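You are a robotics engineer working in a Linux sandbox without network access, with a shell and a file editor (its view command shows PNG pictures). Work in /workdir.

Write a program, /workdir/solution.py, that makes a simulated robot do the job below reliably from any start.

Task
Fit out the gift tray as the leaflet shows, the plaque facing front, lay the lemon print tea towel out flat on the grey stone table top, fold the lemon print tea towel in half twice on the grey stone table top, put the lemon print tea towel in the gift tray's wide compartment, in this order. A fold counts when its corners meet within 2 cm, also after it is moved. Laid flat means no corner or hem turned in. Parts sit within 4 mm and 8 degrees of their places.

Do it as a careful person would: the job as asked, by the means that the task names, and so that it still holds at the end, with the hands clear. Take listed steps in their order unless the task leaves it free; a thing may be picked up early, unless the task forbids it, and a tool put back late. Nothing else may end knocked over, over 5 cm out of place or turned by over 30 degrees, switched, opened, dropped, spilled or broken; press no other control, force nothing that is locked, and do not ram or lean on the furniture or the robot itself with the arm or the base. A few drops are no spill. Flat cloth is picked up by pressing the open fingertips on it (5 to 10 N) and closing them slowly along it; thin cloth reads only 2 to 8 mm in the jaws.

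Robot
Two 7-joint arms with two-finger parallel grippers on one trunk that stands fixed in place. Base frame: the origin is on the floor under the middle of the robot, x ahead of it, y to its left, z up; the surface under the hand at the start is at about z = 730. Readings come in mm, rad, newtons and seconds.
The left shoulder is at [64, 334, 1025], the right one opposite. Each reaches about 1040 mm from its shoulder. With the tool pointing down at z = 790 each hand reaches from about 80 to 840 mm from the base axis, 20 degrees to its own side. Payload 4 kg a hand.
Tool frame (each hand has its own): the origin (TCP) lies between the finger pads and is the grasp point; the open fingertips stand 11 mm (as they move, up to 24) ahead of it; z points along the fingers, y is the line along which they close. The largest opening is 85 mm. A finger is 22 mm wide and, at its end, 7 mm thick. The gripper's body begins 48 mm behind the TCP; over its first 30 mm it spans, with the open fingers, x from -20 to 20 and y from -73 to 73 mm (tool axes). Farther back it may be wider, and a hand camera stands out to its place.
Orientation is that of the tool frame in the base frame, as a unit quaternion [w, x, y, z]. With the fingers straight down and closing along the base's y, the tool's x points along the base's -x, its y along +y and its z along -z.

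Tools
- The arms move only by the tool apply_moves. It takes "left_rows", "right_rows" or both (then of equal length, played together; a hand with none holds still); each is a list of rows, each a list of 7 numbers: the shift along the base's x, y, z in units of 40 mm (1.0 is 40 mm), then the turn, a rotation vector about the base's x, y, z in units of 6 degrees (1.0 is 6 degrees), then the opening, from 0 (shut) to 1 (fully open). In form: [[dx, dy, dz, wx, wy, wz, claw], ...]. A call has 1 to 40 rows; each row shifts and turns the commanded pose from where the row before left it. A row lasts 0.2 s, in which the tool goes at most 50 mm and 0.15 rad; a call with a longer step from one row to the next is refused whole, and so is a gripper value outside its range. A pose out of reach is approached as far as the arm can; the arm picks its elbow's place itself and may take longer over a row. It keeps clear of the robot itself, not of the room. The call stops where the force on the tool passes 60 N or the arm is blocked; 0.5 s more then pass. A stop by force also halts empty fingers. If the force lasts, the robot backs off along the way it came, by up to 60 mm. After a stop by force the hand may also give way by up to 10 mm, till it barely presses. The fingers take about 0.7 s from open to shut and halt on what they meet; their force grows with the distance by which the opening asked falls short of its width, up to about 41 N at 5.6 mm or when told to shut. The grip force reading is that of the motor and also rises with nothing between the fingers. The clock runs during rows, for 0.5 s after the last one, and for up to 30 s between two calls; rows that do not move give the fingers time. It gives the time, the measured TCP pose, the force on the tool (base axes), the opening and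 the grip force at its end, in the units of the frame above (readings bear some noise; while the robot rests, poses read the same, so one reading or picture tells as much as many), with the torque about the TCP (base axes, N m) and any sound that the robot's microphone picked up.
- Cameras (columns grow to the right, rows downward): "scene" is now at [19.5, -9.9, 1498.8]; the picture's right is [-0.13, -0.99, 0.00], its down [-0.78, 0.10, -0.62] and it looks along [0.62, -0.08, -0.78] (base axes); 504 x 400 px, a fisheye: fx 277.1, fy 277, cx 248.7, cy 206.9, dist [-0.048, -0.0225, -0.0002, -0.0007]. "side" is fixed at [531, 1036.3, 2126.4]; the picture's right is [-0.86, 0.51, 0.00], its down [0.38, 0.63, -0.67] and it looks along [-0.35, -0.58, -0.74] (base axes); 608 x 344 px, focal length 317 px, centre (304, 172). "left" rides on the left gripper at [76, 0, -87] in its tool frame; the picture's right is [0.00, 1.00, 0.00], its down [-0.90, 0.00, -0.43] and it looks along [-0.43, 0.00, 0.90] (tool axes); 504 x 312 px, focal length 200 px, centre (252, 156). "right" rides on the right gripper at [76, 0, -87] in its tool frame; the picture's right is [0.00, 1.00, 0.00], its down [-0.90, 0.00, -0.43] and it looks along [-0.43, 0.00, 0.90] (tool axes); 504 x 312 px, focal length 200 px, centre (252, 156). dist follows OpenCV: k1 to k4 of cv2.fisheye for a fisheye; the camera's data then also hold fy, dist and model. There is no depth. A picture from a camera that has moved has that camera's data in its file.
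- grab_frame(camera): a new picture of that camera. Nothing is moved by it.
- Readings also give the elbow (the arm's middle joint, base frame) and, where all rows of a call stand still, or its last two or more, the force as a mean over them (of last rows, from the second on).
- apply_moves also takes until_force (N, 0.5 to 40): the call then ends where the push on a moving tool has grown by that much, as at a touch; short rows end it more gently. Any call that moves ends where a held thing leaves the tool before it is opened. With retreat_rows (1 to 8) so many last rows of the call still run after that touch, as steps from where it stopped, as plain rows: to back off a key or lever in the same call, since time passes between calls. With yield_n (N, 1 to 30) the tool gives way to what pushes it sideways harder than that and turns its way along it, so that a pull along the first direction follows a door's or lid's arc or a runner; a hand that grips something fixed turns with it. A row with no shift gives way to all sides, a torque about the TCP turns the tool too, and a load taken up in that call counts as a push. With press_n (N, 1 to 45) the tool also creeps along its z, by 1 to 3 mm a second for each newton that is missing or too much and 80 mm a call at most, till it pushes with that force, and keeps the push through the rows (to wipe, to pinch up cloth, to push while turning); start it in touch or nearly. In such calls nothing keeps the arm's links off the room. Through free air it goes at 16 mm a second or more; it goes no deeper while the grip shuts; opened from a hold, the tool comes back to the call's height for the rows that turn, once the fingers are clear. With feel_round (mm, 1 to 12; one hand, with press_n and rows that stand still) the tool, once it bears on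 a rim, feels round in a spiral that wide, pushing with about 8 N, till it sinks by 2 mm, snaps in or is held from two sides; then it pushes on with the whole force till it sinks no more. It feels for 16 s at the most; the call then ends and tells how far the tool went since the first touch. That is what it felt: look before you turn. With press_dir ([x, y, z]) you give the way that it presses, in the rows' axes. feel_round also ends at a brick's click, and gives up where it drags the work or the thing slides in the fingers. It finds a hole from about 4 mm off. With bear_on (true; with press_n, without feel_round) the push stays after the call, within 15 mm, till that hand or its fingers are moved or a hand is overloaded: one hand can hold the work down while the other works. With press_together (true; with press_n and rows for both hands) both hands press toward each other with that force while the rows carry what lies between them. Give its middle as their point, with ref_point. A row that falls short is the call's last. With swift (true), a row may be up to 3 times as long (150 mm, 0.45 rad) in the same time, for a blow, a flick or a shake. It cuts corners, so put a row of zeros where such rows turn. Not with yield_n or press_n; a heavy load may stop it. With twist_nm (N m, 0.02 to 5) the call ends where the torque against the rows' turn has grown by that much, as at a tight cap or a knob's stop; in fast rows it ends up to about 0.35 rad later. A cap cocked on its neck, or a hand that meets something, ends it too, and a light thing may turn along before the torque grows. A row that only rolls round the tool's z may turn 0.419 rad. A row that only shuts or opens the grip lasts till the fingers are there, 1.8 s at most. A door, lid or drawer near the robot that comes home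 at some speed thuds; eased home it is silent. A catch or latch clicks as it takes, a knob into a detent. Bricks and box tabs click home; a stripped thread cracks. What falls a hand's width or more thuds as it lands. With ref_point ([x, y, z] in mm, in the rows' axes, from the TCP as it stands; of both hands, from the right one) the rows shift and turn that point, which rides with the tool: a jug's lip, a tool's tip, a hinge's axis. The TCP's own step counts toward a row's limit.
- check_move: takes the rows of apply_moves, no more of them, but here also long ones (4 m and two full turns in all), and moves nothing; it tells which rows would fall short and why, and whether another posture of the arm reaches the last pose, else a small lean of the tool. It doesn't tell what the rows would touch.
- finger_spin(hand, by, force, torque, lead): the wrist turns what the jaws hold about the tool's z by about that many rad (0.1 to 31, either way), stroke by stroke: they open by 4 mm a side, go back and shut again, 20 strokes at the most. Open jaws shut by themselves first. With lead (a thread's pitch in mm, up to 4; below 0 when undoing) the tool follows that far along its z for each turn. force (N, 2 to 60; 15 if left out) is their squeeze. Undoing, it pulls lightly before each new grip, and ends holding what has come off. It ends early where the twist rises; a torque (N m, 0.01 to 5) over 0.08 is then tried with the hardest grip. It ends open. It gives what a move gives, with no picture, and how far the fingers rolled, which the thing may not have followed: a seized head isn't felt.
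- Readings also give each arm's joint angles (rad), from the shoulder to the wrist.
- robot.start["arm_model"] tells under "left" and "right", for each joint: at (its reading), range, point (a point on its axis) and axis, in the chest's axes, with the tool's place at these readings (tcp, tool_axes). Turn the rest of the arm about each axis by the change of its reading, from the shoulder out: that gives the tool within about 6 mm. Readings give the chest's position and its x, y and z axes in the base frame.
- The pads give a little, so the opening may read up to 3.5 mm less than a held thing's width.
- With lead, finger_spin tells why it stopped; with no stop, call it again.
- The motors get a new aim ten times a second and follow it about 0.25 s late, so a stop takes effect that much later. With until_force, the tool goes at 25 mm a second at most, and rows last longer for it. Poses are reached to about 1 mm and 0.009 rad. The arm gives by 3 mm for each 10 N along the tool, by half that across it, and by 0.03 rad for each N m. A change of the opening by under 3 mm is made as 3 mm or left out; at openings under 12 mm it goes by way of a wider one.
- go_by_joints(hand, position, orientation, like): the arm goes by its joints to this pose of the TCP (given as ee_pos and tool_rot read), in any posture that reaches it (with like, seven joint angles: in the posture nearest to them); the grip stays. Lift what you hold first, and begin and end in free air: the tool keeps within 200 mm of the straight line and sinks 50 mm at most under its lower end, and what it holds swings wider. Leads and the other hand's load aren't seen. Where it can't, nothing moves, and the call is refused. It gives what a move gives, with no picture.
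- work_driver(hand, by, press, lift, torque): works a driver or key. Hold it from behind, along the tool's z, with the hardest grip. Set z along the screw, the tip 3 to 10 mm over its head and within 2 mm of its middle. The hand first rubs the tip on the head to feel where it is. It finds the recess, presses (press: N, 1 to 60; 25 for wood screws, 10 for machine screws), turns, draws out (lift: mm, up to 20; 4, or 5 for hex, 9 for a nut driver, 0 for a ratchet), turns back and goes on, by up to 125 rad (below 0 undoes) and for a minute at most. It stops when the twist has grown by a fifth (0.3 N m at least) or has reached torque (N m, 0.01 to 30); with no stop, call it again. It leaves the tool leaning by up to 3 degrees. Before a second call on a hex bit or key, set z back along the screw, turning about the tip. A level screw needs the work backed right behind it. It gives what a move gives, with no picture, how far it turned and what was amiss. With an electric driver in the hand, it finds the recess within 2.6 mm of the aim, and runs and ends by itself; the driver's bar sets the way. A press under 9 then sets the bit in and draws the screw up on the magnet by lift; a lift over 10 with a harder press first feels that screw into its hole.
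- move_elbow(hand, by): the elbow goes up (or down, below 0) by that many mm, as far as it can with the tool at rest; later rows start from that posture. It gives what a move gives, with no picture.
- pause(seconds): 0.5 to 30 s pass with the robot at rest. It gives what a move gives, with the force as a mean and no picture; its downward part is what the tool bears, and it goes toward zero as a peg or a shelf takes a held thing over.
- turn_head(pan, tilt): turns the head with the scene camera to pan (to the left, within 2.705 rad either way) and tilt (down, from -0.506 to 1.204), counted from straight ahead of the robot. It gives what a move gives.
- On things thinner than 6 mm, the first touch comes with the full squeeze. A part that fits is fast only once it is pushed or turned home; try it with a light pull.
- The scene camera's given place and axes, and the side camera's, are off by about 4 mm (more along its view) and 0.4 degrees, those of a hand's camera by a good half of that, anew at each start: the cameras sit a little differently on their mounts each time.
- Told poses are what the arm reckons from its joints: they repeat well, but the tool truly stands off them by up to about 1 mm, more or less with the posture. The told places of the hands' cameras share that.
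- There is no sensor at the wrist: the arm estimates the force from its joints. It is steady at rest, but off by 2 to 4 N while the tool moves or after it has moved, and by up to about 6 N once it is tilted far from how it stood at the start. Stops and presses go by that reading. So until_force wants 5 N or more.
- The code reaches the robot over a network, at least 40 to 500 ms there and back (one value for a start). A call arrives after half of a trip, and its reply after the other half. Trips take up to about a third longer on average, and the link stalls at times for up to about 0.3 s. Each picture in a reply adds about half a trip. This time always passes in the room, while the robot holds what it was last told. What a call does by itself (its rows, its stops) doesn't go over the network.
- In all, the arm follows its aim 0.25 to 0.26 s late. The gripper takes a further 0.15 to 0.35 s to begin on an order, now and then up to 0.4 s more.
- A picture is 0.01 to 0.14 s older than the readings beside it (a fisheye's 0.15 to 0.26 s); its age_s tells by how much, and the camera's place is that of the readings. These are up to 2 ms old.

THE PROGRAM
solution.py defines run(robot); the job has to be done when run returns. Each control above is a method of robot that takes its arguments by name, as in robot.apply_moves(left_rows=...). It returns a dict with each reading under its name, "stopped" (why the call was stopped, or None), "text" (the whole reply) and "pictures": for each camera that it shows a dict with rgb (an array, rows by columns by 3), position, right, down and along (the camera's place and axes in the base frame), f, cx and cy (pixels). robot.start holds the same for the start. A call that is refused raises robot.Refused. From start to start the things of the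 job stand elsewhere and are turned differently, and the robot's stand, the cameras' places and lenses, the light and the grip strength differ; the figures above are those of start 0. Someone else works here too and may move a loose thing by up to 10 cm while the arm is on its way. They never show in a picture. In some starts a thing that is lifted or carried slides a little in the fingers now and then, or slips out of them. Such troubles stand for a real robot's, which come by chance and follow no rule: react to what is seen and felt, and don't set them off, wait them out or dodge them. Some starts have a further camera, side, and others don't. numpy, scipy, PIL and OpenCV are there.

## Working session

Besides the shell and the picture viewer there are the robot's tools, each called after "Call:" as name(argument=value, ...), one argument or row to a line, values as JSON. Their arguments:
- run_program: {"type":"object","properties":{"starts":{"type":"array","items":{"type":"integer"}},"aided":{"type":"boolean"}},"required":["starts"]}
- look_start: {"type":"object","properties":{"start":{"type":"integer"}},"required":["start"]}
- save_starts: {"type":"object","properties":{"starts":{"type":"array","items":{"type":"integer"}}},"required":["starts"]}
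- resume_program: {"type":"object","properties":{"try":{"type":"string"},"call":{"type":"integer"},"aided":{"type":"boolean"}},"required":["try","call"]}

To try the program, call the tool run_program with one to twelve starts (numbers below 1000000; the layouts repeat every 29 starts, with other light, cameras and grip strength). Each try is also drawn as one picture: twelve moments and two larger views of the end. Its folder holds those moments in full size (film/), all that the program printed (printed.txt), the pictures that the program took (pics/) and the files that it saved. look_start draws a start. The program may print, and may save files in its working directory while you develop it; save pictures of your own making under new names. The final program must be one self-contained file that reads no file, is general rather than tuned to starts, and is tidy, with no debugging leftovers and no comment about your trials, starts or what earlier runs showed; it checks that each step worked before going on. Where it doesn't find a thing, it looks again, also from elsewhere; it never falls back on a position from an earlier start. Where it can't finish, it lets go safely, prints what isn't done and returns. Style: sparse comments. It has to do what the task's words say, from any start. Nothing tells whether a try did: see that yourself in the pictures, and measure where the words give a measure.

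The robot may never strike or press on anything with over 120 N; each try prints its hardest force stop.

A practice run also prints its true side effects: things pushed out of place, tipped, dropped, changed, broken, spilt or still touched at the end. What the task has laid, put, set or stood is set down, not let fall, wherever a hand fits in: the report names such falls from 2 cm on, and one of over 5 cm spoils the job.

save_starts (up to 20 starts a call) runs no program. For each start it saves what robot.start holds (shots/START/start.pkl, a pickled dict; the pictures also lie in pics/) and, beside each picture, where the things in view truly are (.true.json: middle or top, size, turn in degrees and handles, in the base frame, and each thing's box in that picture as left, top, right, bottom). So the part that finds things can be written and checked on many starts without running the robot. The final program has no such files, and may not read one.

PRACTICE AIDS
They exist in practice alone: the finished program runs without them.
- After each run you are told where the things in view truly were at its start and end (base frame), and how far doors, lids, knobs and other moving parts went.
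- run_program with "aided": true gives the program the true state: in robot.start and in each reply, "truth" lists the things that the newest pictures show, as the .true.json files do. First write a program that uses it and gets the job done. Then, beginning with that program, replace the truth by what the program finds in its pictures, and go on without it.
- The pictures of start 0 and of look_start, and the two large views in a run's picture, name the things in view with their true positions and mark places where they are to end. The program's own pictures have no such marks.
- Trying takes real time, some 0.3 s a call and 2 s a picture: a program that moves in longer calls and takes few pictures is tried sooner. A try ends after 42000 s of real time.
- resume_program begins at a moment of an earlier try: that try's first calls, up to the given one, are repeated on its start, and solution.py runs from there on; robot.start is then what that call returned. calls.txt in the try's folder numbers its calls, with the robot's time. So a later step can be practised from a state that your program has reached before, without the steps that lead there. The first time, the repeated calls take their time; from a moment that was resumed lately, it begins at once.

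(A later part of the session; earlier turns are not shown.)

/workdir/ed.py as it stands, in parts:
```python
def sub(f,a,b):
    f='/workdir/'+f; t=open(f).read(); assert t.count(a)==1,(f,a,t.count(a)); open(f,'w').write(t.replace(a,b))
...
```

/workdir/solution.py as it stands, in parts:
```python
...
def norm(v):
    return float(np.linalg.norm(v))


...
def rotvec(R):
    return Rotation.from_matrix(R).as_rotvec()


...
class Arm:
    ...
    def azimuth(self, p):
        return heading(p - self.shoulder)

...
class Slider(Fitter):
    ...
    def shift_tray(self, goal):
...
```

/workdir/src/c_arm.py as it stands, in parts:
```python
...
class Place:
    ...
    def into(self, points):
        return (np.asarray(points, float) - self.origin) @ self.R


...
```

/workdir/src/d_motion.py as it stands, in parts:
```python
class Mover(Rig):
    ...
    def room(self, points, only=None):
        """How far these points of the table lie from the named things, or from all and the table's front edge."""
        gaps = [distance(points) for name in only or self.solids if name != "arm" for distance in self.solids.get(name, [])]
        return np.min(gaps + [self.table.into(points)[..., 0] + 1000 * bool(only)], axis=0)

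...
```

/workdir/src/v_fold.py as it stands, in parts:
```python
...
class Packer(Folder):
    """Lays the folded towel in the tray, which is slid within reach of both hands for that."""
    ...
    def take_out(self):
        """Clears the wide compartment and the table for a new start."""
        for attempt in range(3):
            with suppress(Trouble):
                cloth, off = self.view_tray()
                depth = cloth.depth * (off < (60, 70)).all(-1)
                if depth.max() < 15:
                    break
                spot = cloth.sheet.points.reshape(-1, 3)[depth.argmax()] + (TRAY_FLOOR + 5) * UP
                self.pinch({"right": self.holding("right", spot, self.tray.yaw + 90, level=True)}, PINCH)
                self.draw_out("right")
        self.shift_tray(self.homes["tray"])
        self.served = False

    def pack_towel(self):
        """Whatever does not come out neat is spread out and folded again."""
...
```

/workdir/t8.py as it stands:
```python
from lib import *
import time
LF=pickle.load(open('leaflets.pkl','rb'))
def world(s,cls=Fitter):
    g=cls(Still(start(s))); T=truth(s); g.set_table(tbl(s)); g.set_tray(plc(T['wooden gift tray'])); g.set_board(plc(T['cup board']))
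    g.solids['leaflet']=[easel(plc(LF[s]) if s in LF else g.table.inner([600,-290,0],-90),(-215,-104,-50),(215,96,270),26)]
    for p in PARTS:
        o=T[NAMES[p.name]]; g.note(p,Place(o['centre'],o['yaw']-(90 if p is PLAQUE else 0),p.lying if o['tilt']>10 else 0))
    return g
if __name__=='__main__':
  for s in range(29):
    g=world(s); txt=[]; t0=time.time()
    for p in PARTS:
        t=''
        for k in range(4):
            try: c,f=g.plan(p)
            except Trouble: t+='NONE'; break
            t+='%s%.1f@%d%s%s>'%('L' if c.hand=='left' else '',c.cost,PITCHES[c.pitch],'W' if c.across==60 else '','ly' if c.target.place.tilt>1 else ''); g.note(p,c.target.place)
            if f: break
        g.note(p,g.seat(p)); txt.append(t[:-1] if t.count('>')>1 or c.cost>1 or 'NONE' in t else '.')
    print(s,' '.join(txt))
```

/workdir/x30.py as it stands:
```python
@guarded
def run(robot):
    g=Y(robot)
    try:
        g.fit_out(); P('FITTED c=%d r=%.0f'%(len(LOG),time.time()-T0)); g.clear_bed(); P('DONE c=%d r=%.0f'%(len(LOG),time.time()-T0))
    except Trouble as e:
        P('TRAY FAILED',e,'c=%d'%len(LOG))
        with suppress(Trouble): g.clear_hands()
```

```bash
cd /workdir && cat src/c_arm.py src/d_motion.py
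```

```text
UPPER_ARM, FOREARM, HAND_LENGTH = 421.0, 314.0, 310.0


class Place:
    """A frame: an origin, a heading, and how far its z is tilted toward that heading."""

    def __init__(self, origin, yaw, tilt=0.0, R=None):
        self.origin = np.array(origin, float)
        self.R = Rotation.from_euler("ZY", [yaw, tilt], degrees=True).as_matrix() if R is None else R
        self.yaw = float(wrap(heading(self.R[:, 1]) - 90))
        self.tilt = float(np.degrees(np.arccos(np.clip(self.R[2, 2], -1, 1))))

    def inner(self, point, yaw=0.0):
        return Place(self.out(point), self.yaw + yaw)

    def moved(self, change):
        """Shifted along and turned about the base's axes (mm, degrees)."""
        return Place(self.origin + change[:3], 0, R=cv2.Rodrigues(np.radians(change[3:]))[0] @ self.R)

    def out(self, points):
        return np.asarray(points, float) @ self.R.T + self.origin

    def into(self, points):
        return (np.asarray(points, float) - self.origin) @ self.R


def box(place, low, high):
    """Signed distance to a box given in a frame."""
    middle, half = (np.add(low, high)) / 2, (np.subtract(high, low)) / 2

    def distance(points):
        d = np.abs(place.into(points) - middle) - half
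        return np.linalg.norm(np.maximum(d, 0), axis=-1) + np.minimum(d.max(-1), 0)
    return distance


def easel(place, low, high, lean):
    """A box whose face toward -y leans back."""
    block, normal = box(place, low, high), turn([1, 0, 0], -lean) @ [0, -1, 0]
    return lambda points: np.maximum(block(points), (place.into(points) - [0, low[1], 0]) @ normal)


def post(foot, radius, height):
    """Signed distance to an upright cylinder."""
    def distance(points):
        d = points - foot
        d = np.stack([np.hypot(d[..., 0], d[..., 1]) - radius, d[..., 2] - height], -1)
        return np.linalg.norm(np.maximum(d, 0), axis=-1) + np.minimum(d.max(-1), 0)
    return distance


def spheres(middles, radii):
    """Signed distance to a set of spheres."""
    return lambda points: (np.linalg.norm(points[..., None, :] - middles, axis=-1) - radii).min(-1)


def tip_ahead(opening):
    return 11 + 13.5 * np.sqrt(max(1 - (opening / JAW) ** 2.2, 0))


def hand_balls(opening):
    """Spheres (x, y, z, radius) that cover a hand, in its tool frame."""
    w, tip = opening / 2, tip_ahead(opening)
    half = [(x, w + 3.5, tip - z, 3.5) for x in (-7.5, 0, 7.5) for z in (3.5, 11, 19)]
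    half += [(x, w + 7, tip - 30, 7) for x in (-6, 6)] + [(x, w + 10, tip - 45, 12) for x in (-7, 7)]
    knuckle = 52 + opening * 0.11
    half += [(x, (w + 10 + knuckle) / 2, tip - 60, 12) for x in (-8, 8)]
    half += [(x, y, z, 12) for x in (-8, 8) for y in (knuckle, 30) for z in (-60, -78)] + [(58, 26, -160, 20)]
    balls = half + [(x, -y, z, r) for x, y, z, r in half]
    balls += [(0, 0, -66, 18), (0, 0, -105, 39), (0, 0, -135, 40), (78, 0, -100, 22), (55, 0, -115, 18)]
    return np.array(balls + [(0, 0, z, 48) for z in (-170, -205, -240, -275, -310)])


def split(R):
    """The yaw of the camera side and the lean, as a level rotation vector."""
    axis = np.cross(-UP, R[:, 2])
    lean = unit(axis) * np.arctan2(norm(axis), -R[2, 2])
    return heading(Rotation.from_rotvec(-lean).apply(R[:, 0])), lean


def joined(yaw, lean):
    return Rotation.from_rotvec(lean).as_matrix() @ tool(yaw)


class Arm:
    """What one arm can reach with its elbow up."""

    def __init__(self, hand, start):
        self.hand, self.model, self.chest = hand, start["arm_model"][hand], np.array(start["chest position"])
        self.shoulder = self.chest + at(self.model["point"][0], self.model["point"][1][2])

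    def pose(self, joints):
        p, R = np.array(self.model["tcp"]), np.array(self.model["tool_axes"]).T
        for change, point, axis in list(zip(joints - self.model["at"], self.model["point"], self.model["axis"]))[::-1]:
            T = turn(axis, np.degrees(change))
            p, R = point + T @ (p - point), T @ R
        return self.chest + p, R

    def azimuth(self, p):
        return heading(p - self.shoulder)

    def elbow(self, wrist):
        line = wrist - self.shoulder
        d = np.clip(np.linalg.norm(line, axis=-1, keepdims=True), 120, UPPER_ARM + FOREARM - 0.1)
        along = (d * d + UPPER_ARM ** 2 - FOREARM ** 2) / (2 * d)
        line = unit(line)
        return self.shoulder + along * line + np.sqrt(UPPER_ARM ** 2 - along ** 2) * unit(UP - line * line[..., 2:])

    def strain(self, p, R):
        """0 for an easy pose; from 1 on, a joint is too near its end. Takes arrays of poses too."""
        angle = lambda a, b: np.degrees(np.arccos(np.clip((a * b).sum(-1), -1, 1)))
        wrist = p - HAND_LENGTH * R[..., 2]
        out = wrist - self.shoulder
        fore, side = unit(wrist - self.elbow(wrist)), unit(np.cross(UP, out))
        hinge = unit(np.cross(fore, R[..., 2]) + 0.1 * side)
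        hinge = hinge * np.where((hinge * side).sum(-1, keepdims=True) > 0, 1, -1)
        d, radius = np.linalg.norm(out, axis=-1), np.linalg.norm(out[..., :2], axis=-1)
        inward = -SIDE[self.hand] * np.degrees(np.arctan2(out[..., 1], out[..., 0]))
        return np.max([0 * d, (d - 685) / 35, (315 - d) / 45, (220 - radius) / 70, (inward - 68) / 14, (angle(fore, R[..., 2]) - 95) / 14,
                       (angle(-hinge, R[..., 1]) - 135) / 28, (angle(hinge, side) - 55) / 35], axis=0)

    def balls(self, p, R, opening):
        hand = hand_balls(opening)
        wrist = p - HAND_LENGTH * R[:, 2]
        elbow = self.elbow(wrist)
        links = np.vstack([np.linspace(wrist, elbow, 6)[1:], np.linspace(elbow, self.shoulder, 7)[1:]])
        return np.vstack([hand[:, :3] @ R.T + p, links]), np.r_[hand[:, 3], np.full(len(links), 55.0)]

    def eased(self, point, R, ahead=0.0, axis=None, most=76):
        """The pose that puts a point this far ahead of the TCP in its place, leant from R no more than is needed."""
        axis = direction(self.azimuth(point) - 90) if axis is None else axis
        leans = np.arange(-most, most + 1, 2.0)
        Rs = Rotation.from_rotvec(np.radians(leans)[:, None] * axis).as_matrix() @ R
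        ps = point - ahead * Rs[..., 2]
        k = np.argmin(np.maximum(self.strain(ps, Rs), 0.5) + np.abs(leans) / 2000)
        return ps[k], Rs[k]

    def bend(self, p, R):
        """Above 0 where the hand is bent down from the forearm."""
        wrist = p - HAND_LENGTH * R[:, 2]
        return np.cross(unit(wrist - self.elbow(wrist)), R[:, 2]) @ direction(self.azimuth(wrist) + 90)

    def between(self, a, b):
        """Poses between a and b that keep the wrist off the shoulder, and its joints off their ends."""
        ends = []
        for p, R in (a, b):
            wrist = p - HAND_LENGTH * R[:, 2]
            yaw, lean = split(turn(UP, -self.azimuth(wrist)) @ R)
            ends.append(np.r_[wrist[:2] - self.shoulder[:2], p[2], lean[:2], yaw, min(norm((wrist - self.shoulder)[:2]), 360)])
        poses = self.through(ends)
        if len({self.bend(*pose) > 0 for pose in [a, b] + poses}) > 1:
            upright = np.array([1, 1, 1, 0, 1, 1, 1])
            poses = self.through([ends[0], ends[0] * upright, ends[1] * upright, ends[1]])
        return poses

    def through(self, states):
        """Poses through states of wrist x and y, height, sideways and forward lean, yaw, and least radius of the wrist."""
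        poses = []
        for a, b in zip(states, states[1:]):
            n = int(max(norm((b - a)[:3]) / 10, norm((b - a)[3:5]) / 0.03, abs(b - a)[5] / 2)) + 1
            for x, y, z, sideways, forward, yaw, least in np.linspace(a, b, n, endpoint=False):
                R = turn(UP, heading((x, y))) @ joined(yaw, (sideways, forward, 0))
                wrist = self.shoulder + unit((x, y, 0)) * max(np.hypot(x, y), least)
                poses.append((at(wrist + HAND_LENGTH * R[:, 2], z), R))
        return poses[1:]


class Mover(Rig):
    """Moves that mind the arms' reach and the room."""

    def __init__(self, robot):
        super().__init__(robot)
        self.arm = {h: Arm(h, robot.start) for h in HANDS}
        self.table = None
        self.solids = {}
        self.load = {}

    def floor(self):
        return self.table.origin[2]

    def room(self, points, only=None):
        """How far these points of the table lie from the named things, or from all and the table's front edge."""
        gaps = [distance(points) for name in only or self.solids if name != "arm" for distance in self.solids.get(name, [])]
        return np.min(gaps + [self.table.into(points)[..., 0] + 1000 * bool(only)], axis=0)

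    def clearance(self, h, p, R, opening, skip=(), load=None):
        points, radii = self.arm[h].balls(p, R, opening)
        if load is not None:
            points, radii = np.vstack([points, load @ R.T + p]), np.r_[radii, np.zeros(len(load))]
        gaps = [(distance(points) - radii).min() for name, group in self.solids.items() if name not in skip
                for distance in group]
        return min(gaps, default=100.0)

    def apart(self, poses):
        (a, ra), (b, rb) = (self.arm[h].balls(*poses[h], 50) for h in HANDS)
        return float((np.linalg.norm(a[:, None] - b[None], axis=-1) - ra[:, None] - rb[None]).min())

    def cost(self, h, p, R, opening, skip=(), rises=(0,), room=12.0):
        """Infinite for a pose out of reach or in collision; small for an easy one with room around it."""
        strain = max(self.arm[h].strain(p + rise * UP, R) for rise in rises)
        if strain >= 1:
            return np.inf
        gap = min(self.clearance(h, p + rise * UP, R, opening, skip) for rise in rises)
        return np.inf if gap < 1 else strain ** 2 + 3 * max(0, 1 - gap / room) ** 2

    def there(self, h, p, R, mm=6.0, degrees=3.0):
        return norm(self.pos(h) - p) < mm and np.degrees(norm(rotvec(R @ self.rot(h).T))) < degrees

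    def raise_elbow(self, h, slack=60.0):
        p, R = self.pose(h)
        top = self.arm[h].elbow(p - HAND_LENGTH * R[:, 2])
        elbow = np.array(self.now[h + "_elbow"])
        if norm(top - elbow) > slack:
            self.call("move_elbow", hand=h, by=float(np.clip(top[2] - elbow[2], 0, 380) + 10))

    def wake(self):
        """Turns both wrists toward the middle of their range and raises the elbows."""
        axes = {h: self.robot.start["arm_model"][h]["axis"][6] for h in HANDS}
        self.move({h: [(None, turn(axes[h], -np.degrees(self.joints(h)[6]) / 2) @ self.rot(h))] for h in HANDS})
        for h in HANDS:
            self.raise_elbow(h)

    def unwind(self, h, limit=1.6):
        """Brings an arm whose shoulder or wrist has rolled over back to its usual posture, by way of a straight wrist."""
        if abs(self.joints(h)[[2, 4]]).max() < limit:
            return
        u, v, z = self.table.into(self.pos(h))
        self.aim[h] = self.pose(h)
        self.move({h: [(self.table.out([u, v, max(z, 200)]), None), (self.table.out([min(u, 300), max(v, -300), max(z, 200)]), None)]})
        now, ahead = self.joints(h), -SIDE[h] * np.radians(self.table.yaw)
        roll = (now[0] + now[2] - ahead) / 2
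        postures = np.array([now, [roll + ahead, 0, roll, 1.5, now[4], 0, now[6]], [ahead, 0, 0, 1.5, 0, 0, 0], [ahead, 0.2, 0, 1.5, 0, 1.44, 0]])
        for a, b in zip(postures, postures[1:]):
            for joints in np.linspace(a, b, int(abs(b - a).max() / 0.7) + 2)[1:]:
                p, R = self.arm[h].pose(joints)
                with suppress(self.robot.Refused):
                    self.call("go_by_joints", hand=h, position=p.tolist(), like=joints.tolist(),
                              orientation=np.roll(Rotation.from_matrix(R).as_quat(), 1).tolist())
        self.aim[h] = self.pose(h)

    def route(self, h, p, R, height):
        p0, R0 = self.aim[h]
        a, b = (at(p0, max(p0[2], height)), R0), (at(p, max(p[2], height)), R)
        fine, kept = self.arm[h].between(a, b) + [b], [a]
        for pose, (q, S) in zip(fine, fine[1:]):
            if norm(q - kept[-1][0]) > 44 or np.degrees(norm(rotvec(S @ kept[-1][1].T))) > 7.9:
                kept.append(pose)
        return [a] + [self.dodged(h, *pose) for pose in kept[1:]] + [b, (np.asarray(p, float), R)]

    def dodged(self, h, p, R):
        """A pose on the way, shifted off the wall and the leaflet as far as is needed."""
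        low = [name for name in self.solids if name not in ("room", "leaflet")]
        for shift in sorted(((u, v, 0) for u in range(-120, 61, 20) for v in range(0, 221, 20)), key=norm):
            q = p + self.table.R @ shift
            if self.clearance(h, q, R, JAW, low, self.load.get(h)) > 18 and (not any(shift) or self.arm[h].strain(q, R) < 1):
                return q, R
        return p, R

    def stages(self, h, way):
        """The elbow drifts sideways as the hand turns, so the way is cut into stages near a wall and before the wrist straightens."""
        arm, stages, turned = self.arm[h], [[]], 0.0
        for (q, S, *_), (p, R, *claw) in zip(way[:1] + way, way):
            turned += np.degrees(norm(rotvec(R @ S.T)))
            room = self.room(arm.elbow(p - HAND_LENGTH * R[:, 2]), ["room"])
            if turned > max(20, (room - 60) / 1.5) or abs(arm.bend(p, R)) < 0.25 <= abs(arm.bend(q, S)):
                stages, turned = stages + [[]], 0.0
            stages[-1].append((p, R, *claw))
        return stages

    def travel(self, h, p, R, height=0.0, opening=None, step=45.0):
        """Goes to a pose by way of the given height."""
        for limit in (1.6, 1.2, 0):
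            self.unwind(h, limit)
            claw = self.claw[h] if opening is None else opening / JAW
            way = [(q, S, claw) for q, S in self.route(h, p, R, height)]
            for k, stage in enumerate(self.stages(h, [way[0][:2]] + way[1:])):
                if k:
                    self.raise_elbow(h, 20)
                if self.move({h: stage}, step=step):
                    break
            if self.there(h, p, R):
                return self.raise_elbow(h, 25 if self.room(np.array(self.now[h + "_elbow"]), ["room"]) < 170 else 60)
            self.aim[h] = self.pose(h)
            back = unit(at(self.arm[h].shoulder + [420, 0, 0] - self.pos(h), 0))
            self.go(h, self.pos(h) + 25 * back + [0, 0, 20 if self.pos(h)[2] < 1000 else -20])
            self.raise_elbow(h)
        raise Trouble(f"the {h} hand does not get to {np.round(p)}")

    def touch(self, h, p, force=6.0):
        """Moves toward p till something is met; tells whether it was."""
        return bool(self.go(h, p, until_force=force))

    def view_pose(self, h, target, distance, yaws=None, pitch=15.0):
        """A pose whose camera has the target in the part of the picture that the fingers leave free."""
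        arm, best = self.arm[h], (np.inf, None)
        base = arm.azimuth(target)
        for rank, yaw in enumerate(base + np.arange(-150, 151, 30) if yaws is None else yaws):
            for extra in (0, -15, 15, 30, 45):
                R = tool(yaw, pitch + extra)
                p = target - distance * (R @ unit([-0.22, 0, 1])) - R @ CAMERA_AT
                cost = self.cost(h, p, R, JAW, room=35) + abs(extra) / 25
                cost += np.degrees(norm(rotvec(R @ self.aim[h][1].T))) / 250 if yaws is None else rank / 10
                best = min(best, (cost, (p, R)), key=lambda b: b[0])
        if best[1] is None:
            raise Trouble(f"no view of {np.round(target)} for the {h} hand")
        return best[1]

    def look(self, h, target, distance, yaws=None, pitch=15.0):
        p, R = self.view_pose(h, np.asarray(target, float), distance, yaws, pitch)
        self.travel(h, p, R, min(p[2], 880), None if h in self.load else JAW)
        return self.frame(h)

    def park(self, h, wide=20):
        arm = self.arm[h]
        u, v, z = self.table.into(at(arm.shoulder + 420 * direction(wide if h == "left" else -wide), 1080))
        p = self.table.out([u, max(v, -440), z])
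        self.travel(h, p, tool(arm.azimuth(p)), 880)
```

```bash
cd /workdir && grep -n '"room"' -A3 src/g_scene.py | head -20; python3 - <<'EOF'
import pickle,numpy as np
from t8 import *
g=world(166%29)
L=pickle.load(open('runs/072_start166/log.pkl','rb'))
for i in range(1,len(L)+1):
    n,a,r,_=L[i-1]
    if 'right_elbow' in r:
        e=np.array(r['right_elbow']); d=g.room(e,['room'])
        if d<120: print(i,n,g.table.into(e).round(),round(d),r['right_joint angles'],g.table.into(g.arm['right'].shoulder).round())
EOF
grep -l "on something outside" runs/*/out.txt | tr '\n' ' '
```

```text
73:        self.solids["room"] = [box(place, (-2000, -1500, -800), (2000, -TABLE_HALF, 2000)),
74-                               box(place, (-2000, -1500, -800), (-80, 160 - TABLE_HALF, 2000)),
75-                               box(place, (TABLE_DEEP - 40, -1500, -800), (2000, 2000, 2000))]
76-
44 apply_moves [   2. -353.  686.] 119 [-0.429, 0.38, -0.091, 2.004, -0.009, 0.578, 0.963] [-140. -288.  295.]
45 apply_moves [ -42. -330.  702.] 117 [-0.379, 0.257, 0.023, 2.265, -0.29, 0.269, 0.464] [-140. -288.  295.]
65 apply_moves [ -21. -362.  692.] 98 [-0.553, 0.34, -0.234, 2.098, -0.002, 0.464, 0.185] [-140. -288.  295.]
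66 move_elbow [ -21. -362.  692.] 98 [-0.553, 0.34, -0.236, 2.098, -0.002, 0.464, 0.185] [-140. -288.  295.]
67 apply_moves [ -49. -360.  699.] 86 [-0.653, 0.284, -0.251, 2.239, -0.033, 0.269, 0.257] [-140. -288.  295.]
68 move_elbow [ -49. -360.  699.] 86 [-0.653, 0.284, -0.251, 2.239, -0.033, 0.269, 0.257] [-140. -288.  295.]
92 apply_moves [  -9. -350.  690.] 115 [-0.433, 0.353, -0.113, 2.087, -0.136, 0.435, 0.606] [-140. -288.  295.]
93 apply_moves [ -41. -335.  701.] 112 [-0.429, 0.264, -0.038, 2.264, -0.239, 0.26, 0.414] [-140. -288.  295.]
130 apply_moves [ -44. -343.  701.] 104 [-0.504, 0.267, -0.134, 2.253, -0.096, 0.269, 0.26] [-140. -288.  295.]
142 apply_moves [  -7. -467.  652.] 73 [-0.935, 0.565, -0.593, 1.859, 0.14, 0.557, 0.677] [-140. -288.  295.]
143 apply_moves [ -19. -445.  666.] 61 [-0.915, 0.501, -0.611, 1.887, 0.115, 0.579, 0.642] [-140. -288.  295.]
144 move_elbow [  -7. -412.  674.] 78 [-0.754, 0.454, -0.379, 1.892, -0.115, 0.579, 0.85] [-140. -288.  295.]
145 apply_moves [  26. -463.  639.] 106 [-0.822, 0.618, -0.377, 1.871, -0.105, 0.461, 0.953] [-140. -288.  295.]
146 move_elbow [  35. -446.  643.] 115 [-0.745, 0.6, -0.264, 1.874, -0.258, 0.473, 1.091] [-140. -288.  295.]
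151 apply_moves [  22. -446.  649.] 102 [-0.782, 0.576, -0.283, 1.899, -0.25, 0.476, 1.094] [-140. -288.  295.]
152 apply_moves [ -42. -332.  702.] 115 [-0.4, 0.258, -0.003, 2.262, -0.262, 0.267, 0.438] [-140. -288.  295.]
174 apply_moves [  -2. -359.  686.] 113 [-0.473, 0.379, -0.101, 2.014, 0.091, 0.525, 0.45] [-140. -288.  295.]
175 apply_moves [ -46. -344.  701.] 102 [-0.522, 0.264, -0.143, 2.257, -0.124, 0.271, 0.304] [-140. -288.  295.]
177 turn_head [ -46. -344.  701.] 102 [-0.524, 0.265, -0.143, 2.255, -0.124, 0.271, 0.304] [-140. -288.  295.]
179 apply_moves [ -60. -328.  706.] 114 [-0.44, 0.215, -0.003, 1.503, -0.005, 1.424, 0.01] [-140. -288.  295.]
180 apply_moves [ -60. -328.  706.] 114 [-0.44, 0.215, -0.003, 1.503, -0.005, 1.424, 0.01] [-140. -288.  295.]
181 apply_moves [ -60. -328.  706.] 114 [-0.44, 0.215, -0.003, 1.503, -0.005, 1.424, 0.01] [-140. -288.  295.]
182 apply_moves [ -60. -328.  706.] 114 [-0.44, 0.215, -0.003, 1.503, -0.005, 1.424, 0.01] [-140. -288.  295.]
183 apply_moves [ -60. -328.  706.] 114 [-0.44, 0.215, -0.003, 1.503, -0.005, 1.424, 0.01] [-140. -288.  295.]
184 apply_moves [ -60. -328.  706.] 114 [-0.44, 0.215, -0.003, 1.503, -0.005, 1.424, 0.01] [-140. -288.  295.]
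185 apply_moves [ -60. -328.  706.] 114 [-0.44, 0.215, -0.003, 1.503, -0.005, 1.424, 0.01] [-140. -288.  295.]
186 apply_moves [ -60. -328.  706.] 114 [-0.44, 0.215, -0.003, 1.503, -0.005, 1.424, 0.01] [-140. -288.  295.]
187 turn_head [ -60. -328.  706.] 114 [-0.44, 0.215, -0.003, 1.503, -0.005, 1.424, 0.01] [-140. -288.  295.]
189 apply_moves [ -60. -328.  706.] 114 [-0.44, 0.215, -0.003, 1.503, -0.005, 1.424, 0.01] [-140. -288.  295.]
190 apply_moves [ -60. -328.  706.] 114 [-0.438, 0.215, -0.003, 1.503, -0.005, 1.424, 0.01] [-140. -288.  295.]
191 apply_moves [ -60. -328.  706.] 114 [-0.438, 0.215, -0.003, 1.503, -0.005, 1.424, 0.01] [-140. -288.  295.]
192 apply_moves [ -60. -328.  706.] 114 [-0.44, 0.215, -0.003, 1.503, -0.005, 1.424, 0.01] [-140. -288.  295.]
193 apply_moves [ -60. -328.  706.] 114 [-0.438, 0.215, -0.003, 1.503, -0.005, 1.424, 0.01] [-140. -288.  295.]
194 apply_moves [ -60. -328.  706.] 114 [-0.438, 0.215, -0.003, 1.503, -0.005, 1.424, 0.01] [-140. -288.  295.]
195 apply_moves [ -60. -328.  706.] 114 [-0.438, 0.215, -0.003, 1.503, -0.005, 1.424, 0.01] [-140. -288.  295.]
196 apply_moves [ -60. -328.  706.] 114 [-0.438, 0.215, -0.003, 1.503, -0.005, 1.424, 0.01] [-140. -288.  295.]
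197 turn_head [ -60. -328.  706.] 114 [-0.438, 0.215, -0.003, 1.503, -0.005, 1.424, 0.01] [-140. -288.  295.]
runs/012_start10/out.txt runs/014_start1/out.txt runs/014_start28/out.txt runs/022_start71/out.txt runs/034_start122/out.txt runs/035_start129/out.txt runs/035_start137/out.txt runs/070_start155/out.txt runs/072_start166/out.txt 
```

```bash
cd /workdir && python3 - <<'EOF'
from ed import *
sub('src/d_motion.py',"            turned += np.degrees(norm(rotvec(R @ S.T)))\n","            turned += max(np.degrees(norm(rotvec(R @ S.T))), abs(arm.azimuth(p) - arm.azimuth(q)))\n")
EOF
cat > src/z_run.py <<'EOF'


def run(robot):
    job = Packer(robot)
    steps = [("fit out the tray", job.fit_out), ("make room on the table", job.clear_bed),
             ("lay out the towel, fold it twice and put it in the tray", job.pack_towel), ("slide the tray and the board back", job.tidy)]
    try:
        while steps:
            steps[0][1]()
            del steps[0]
    except (Trouble, robot.Refused) as trouble:
        print(f"Not done: {'; '.join(name for name, _ in steps)} ({trouble}).")
        for step in (job.put_down, job.return_tray) if job.homes else (job.clear_hands,) if job.table else ():
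            with suppress(Trouble, robot.Refused):
                step()
EOF
python3 - <<'EOF'
from ed import *
sub('src/v_fold.py',"""        self.shift_tray(self.homes["tray"])
        self.served = False

    def pack_towel""","""        self.return_tray()

    def return_tray(self):
        self.shift_tray(self.homes["tray"])
        self.served = False

    def pack_towel""")
sub('src/v_fold.py',"""        self.shift_tray(self.homes["tray"])
        self.shift_board""","""        self.return_tray()
        self.shift_board""")
EOF
cat xy.py x30.py > x_.py && python3 build.py x_.py && python3 -m py_compile solution.py; grep "something outside" runs/070_start155/out.txt runs/035_start1{29,37}/out.txt | cut -c1-170
```

```text
runs/070_start155/out.txt:  ! 336 ['stopped in row 16 (right hand): the arm was blocked (upper arm on something outside); the commanded pose is now the measured one']
runs/035_start129/out.txt:  ! 121 ['stopped in row 2 (right hand): the arm was blocked (upper arm on something outside); the commanded pose is now the measured one']
runs/035_start129/out.txt:  ! 122 ['stopped in row 1 (right hand): the arm was blocked (upper arm on something outside); the commanded pose is now the measured one']
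runs/035_start129/out.txt:  ! 125 ['stopped in row 1 (right hand): the arm was blocked (upper arm on something outside); the commanded pose is now the measured one']
runs/035_start137/out.txt:  ! 142 ['stopped in row 24 (right hand): the arm was blocked (upper arm on something outside); the commanded pose is now the measured one']
```

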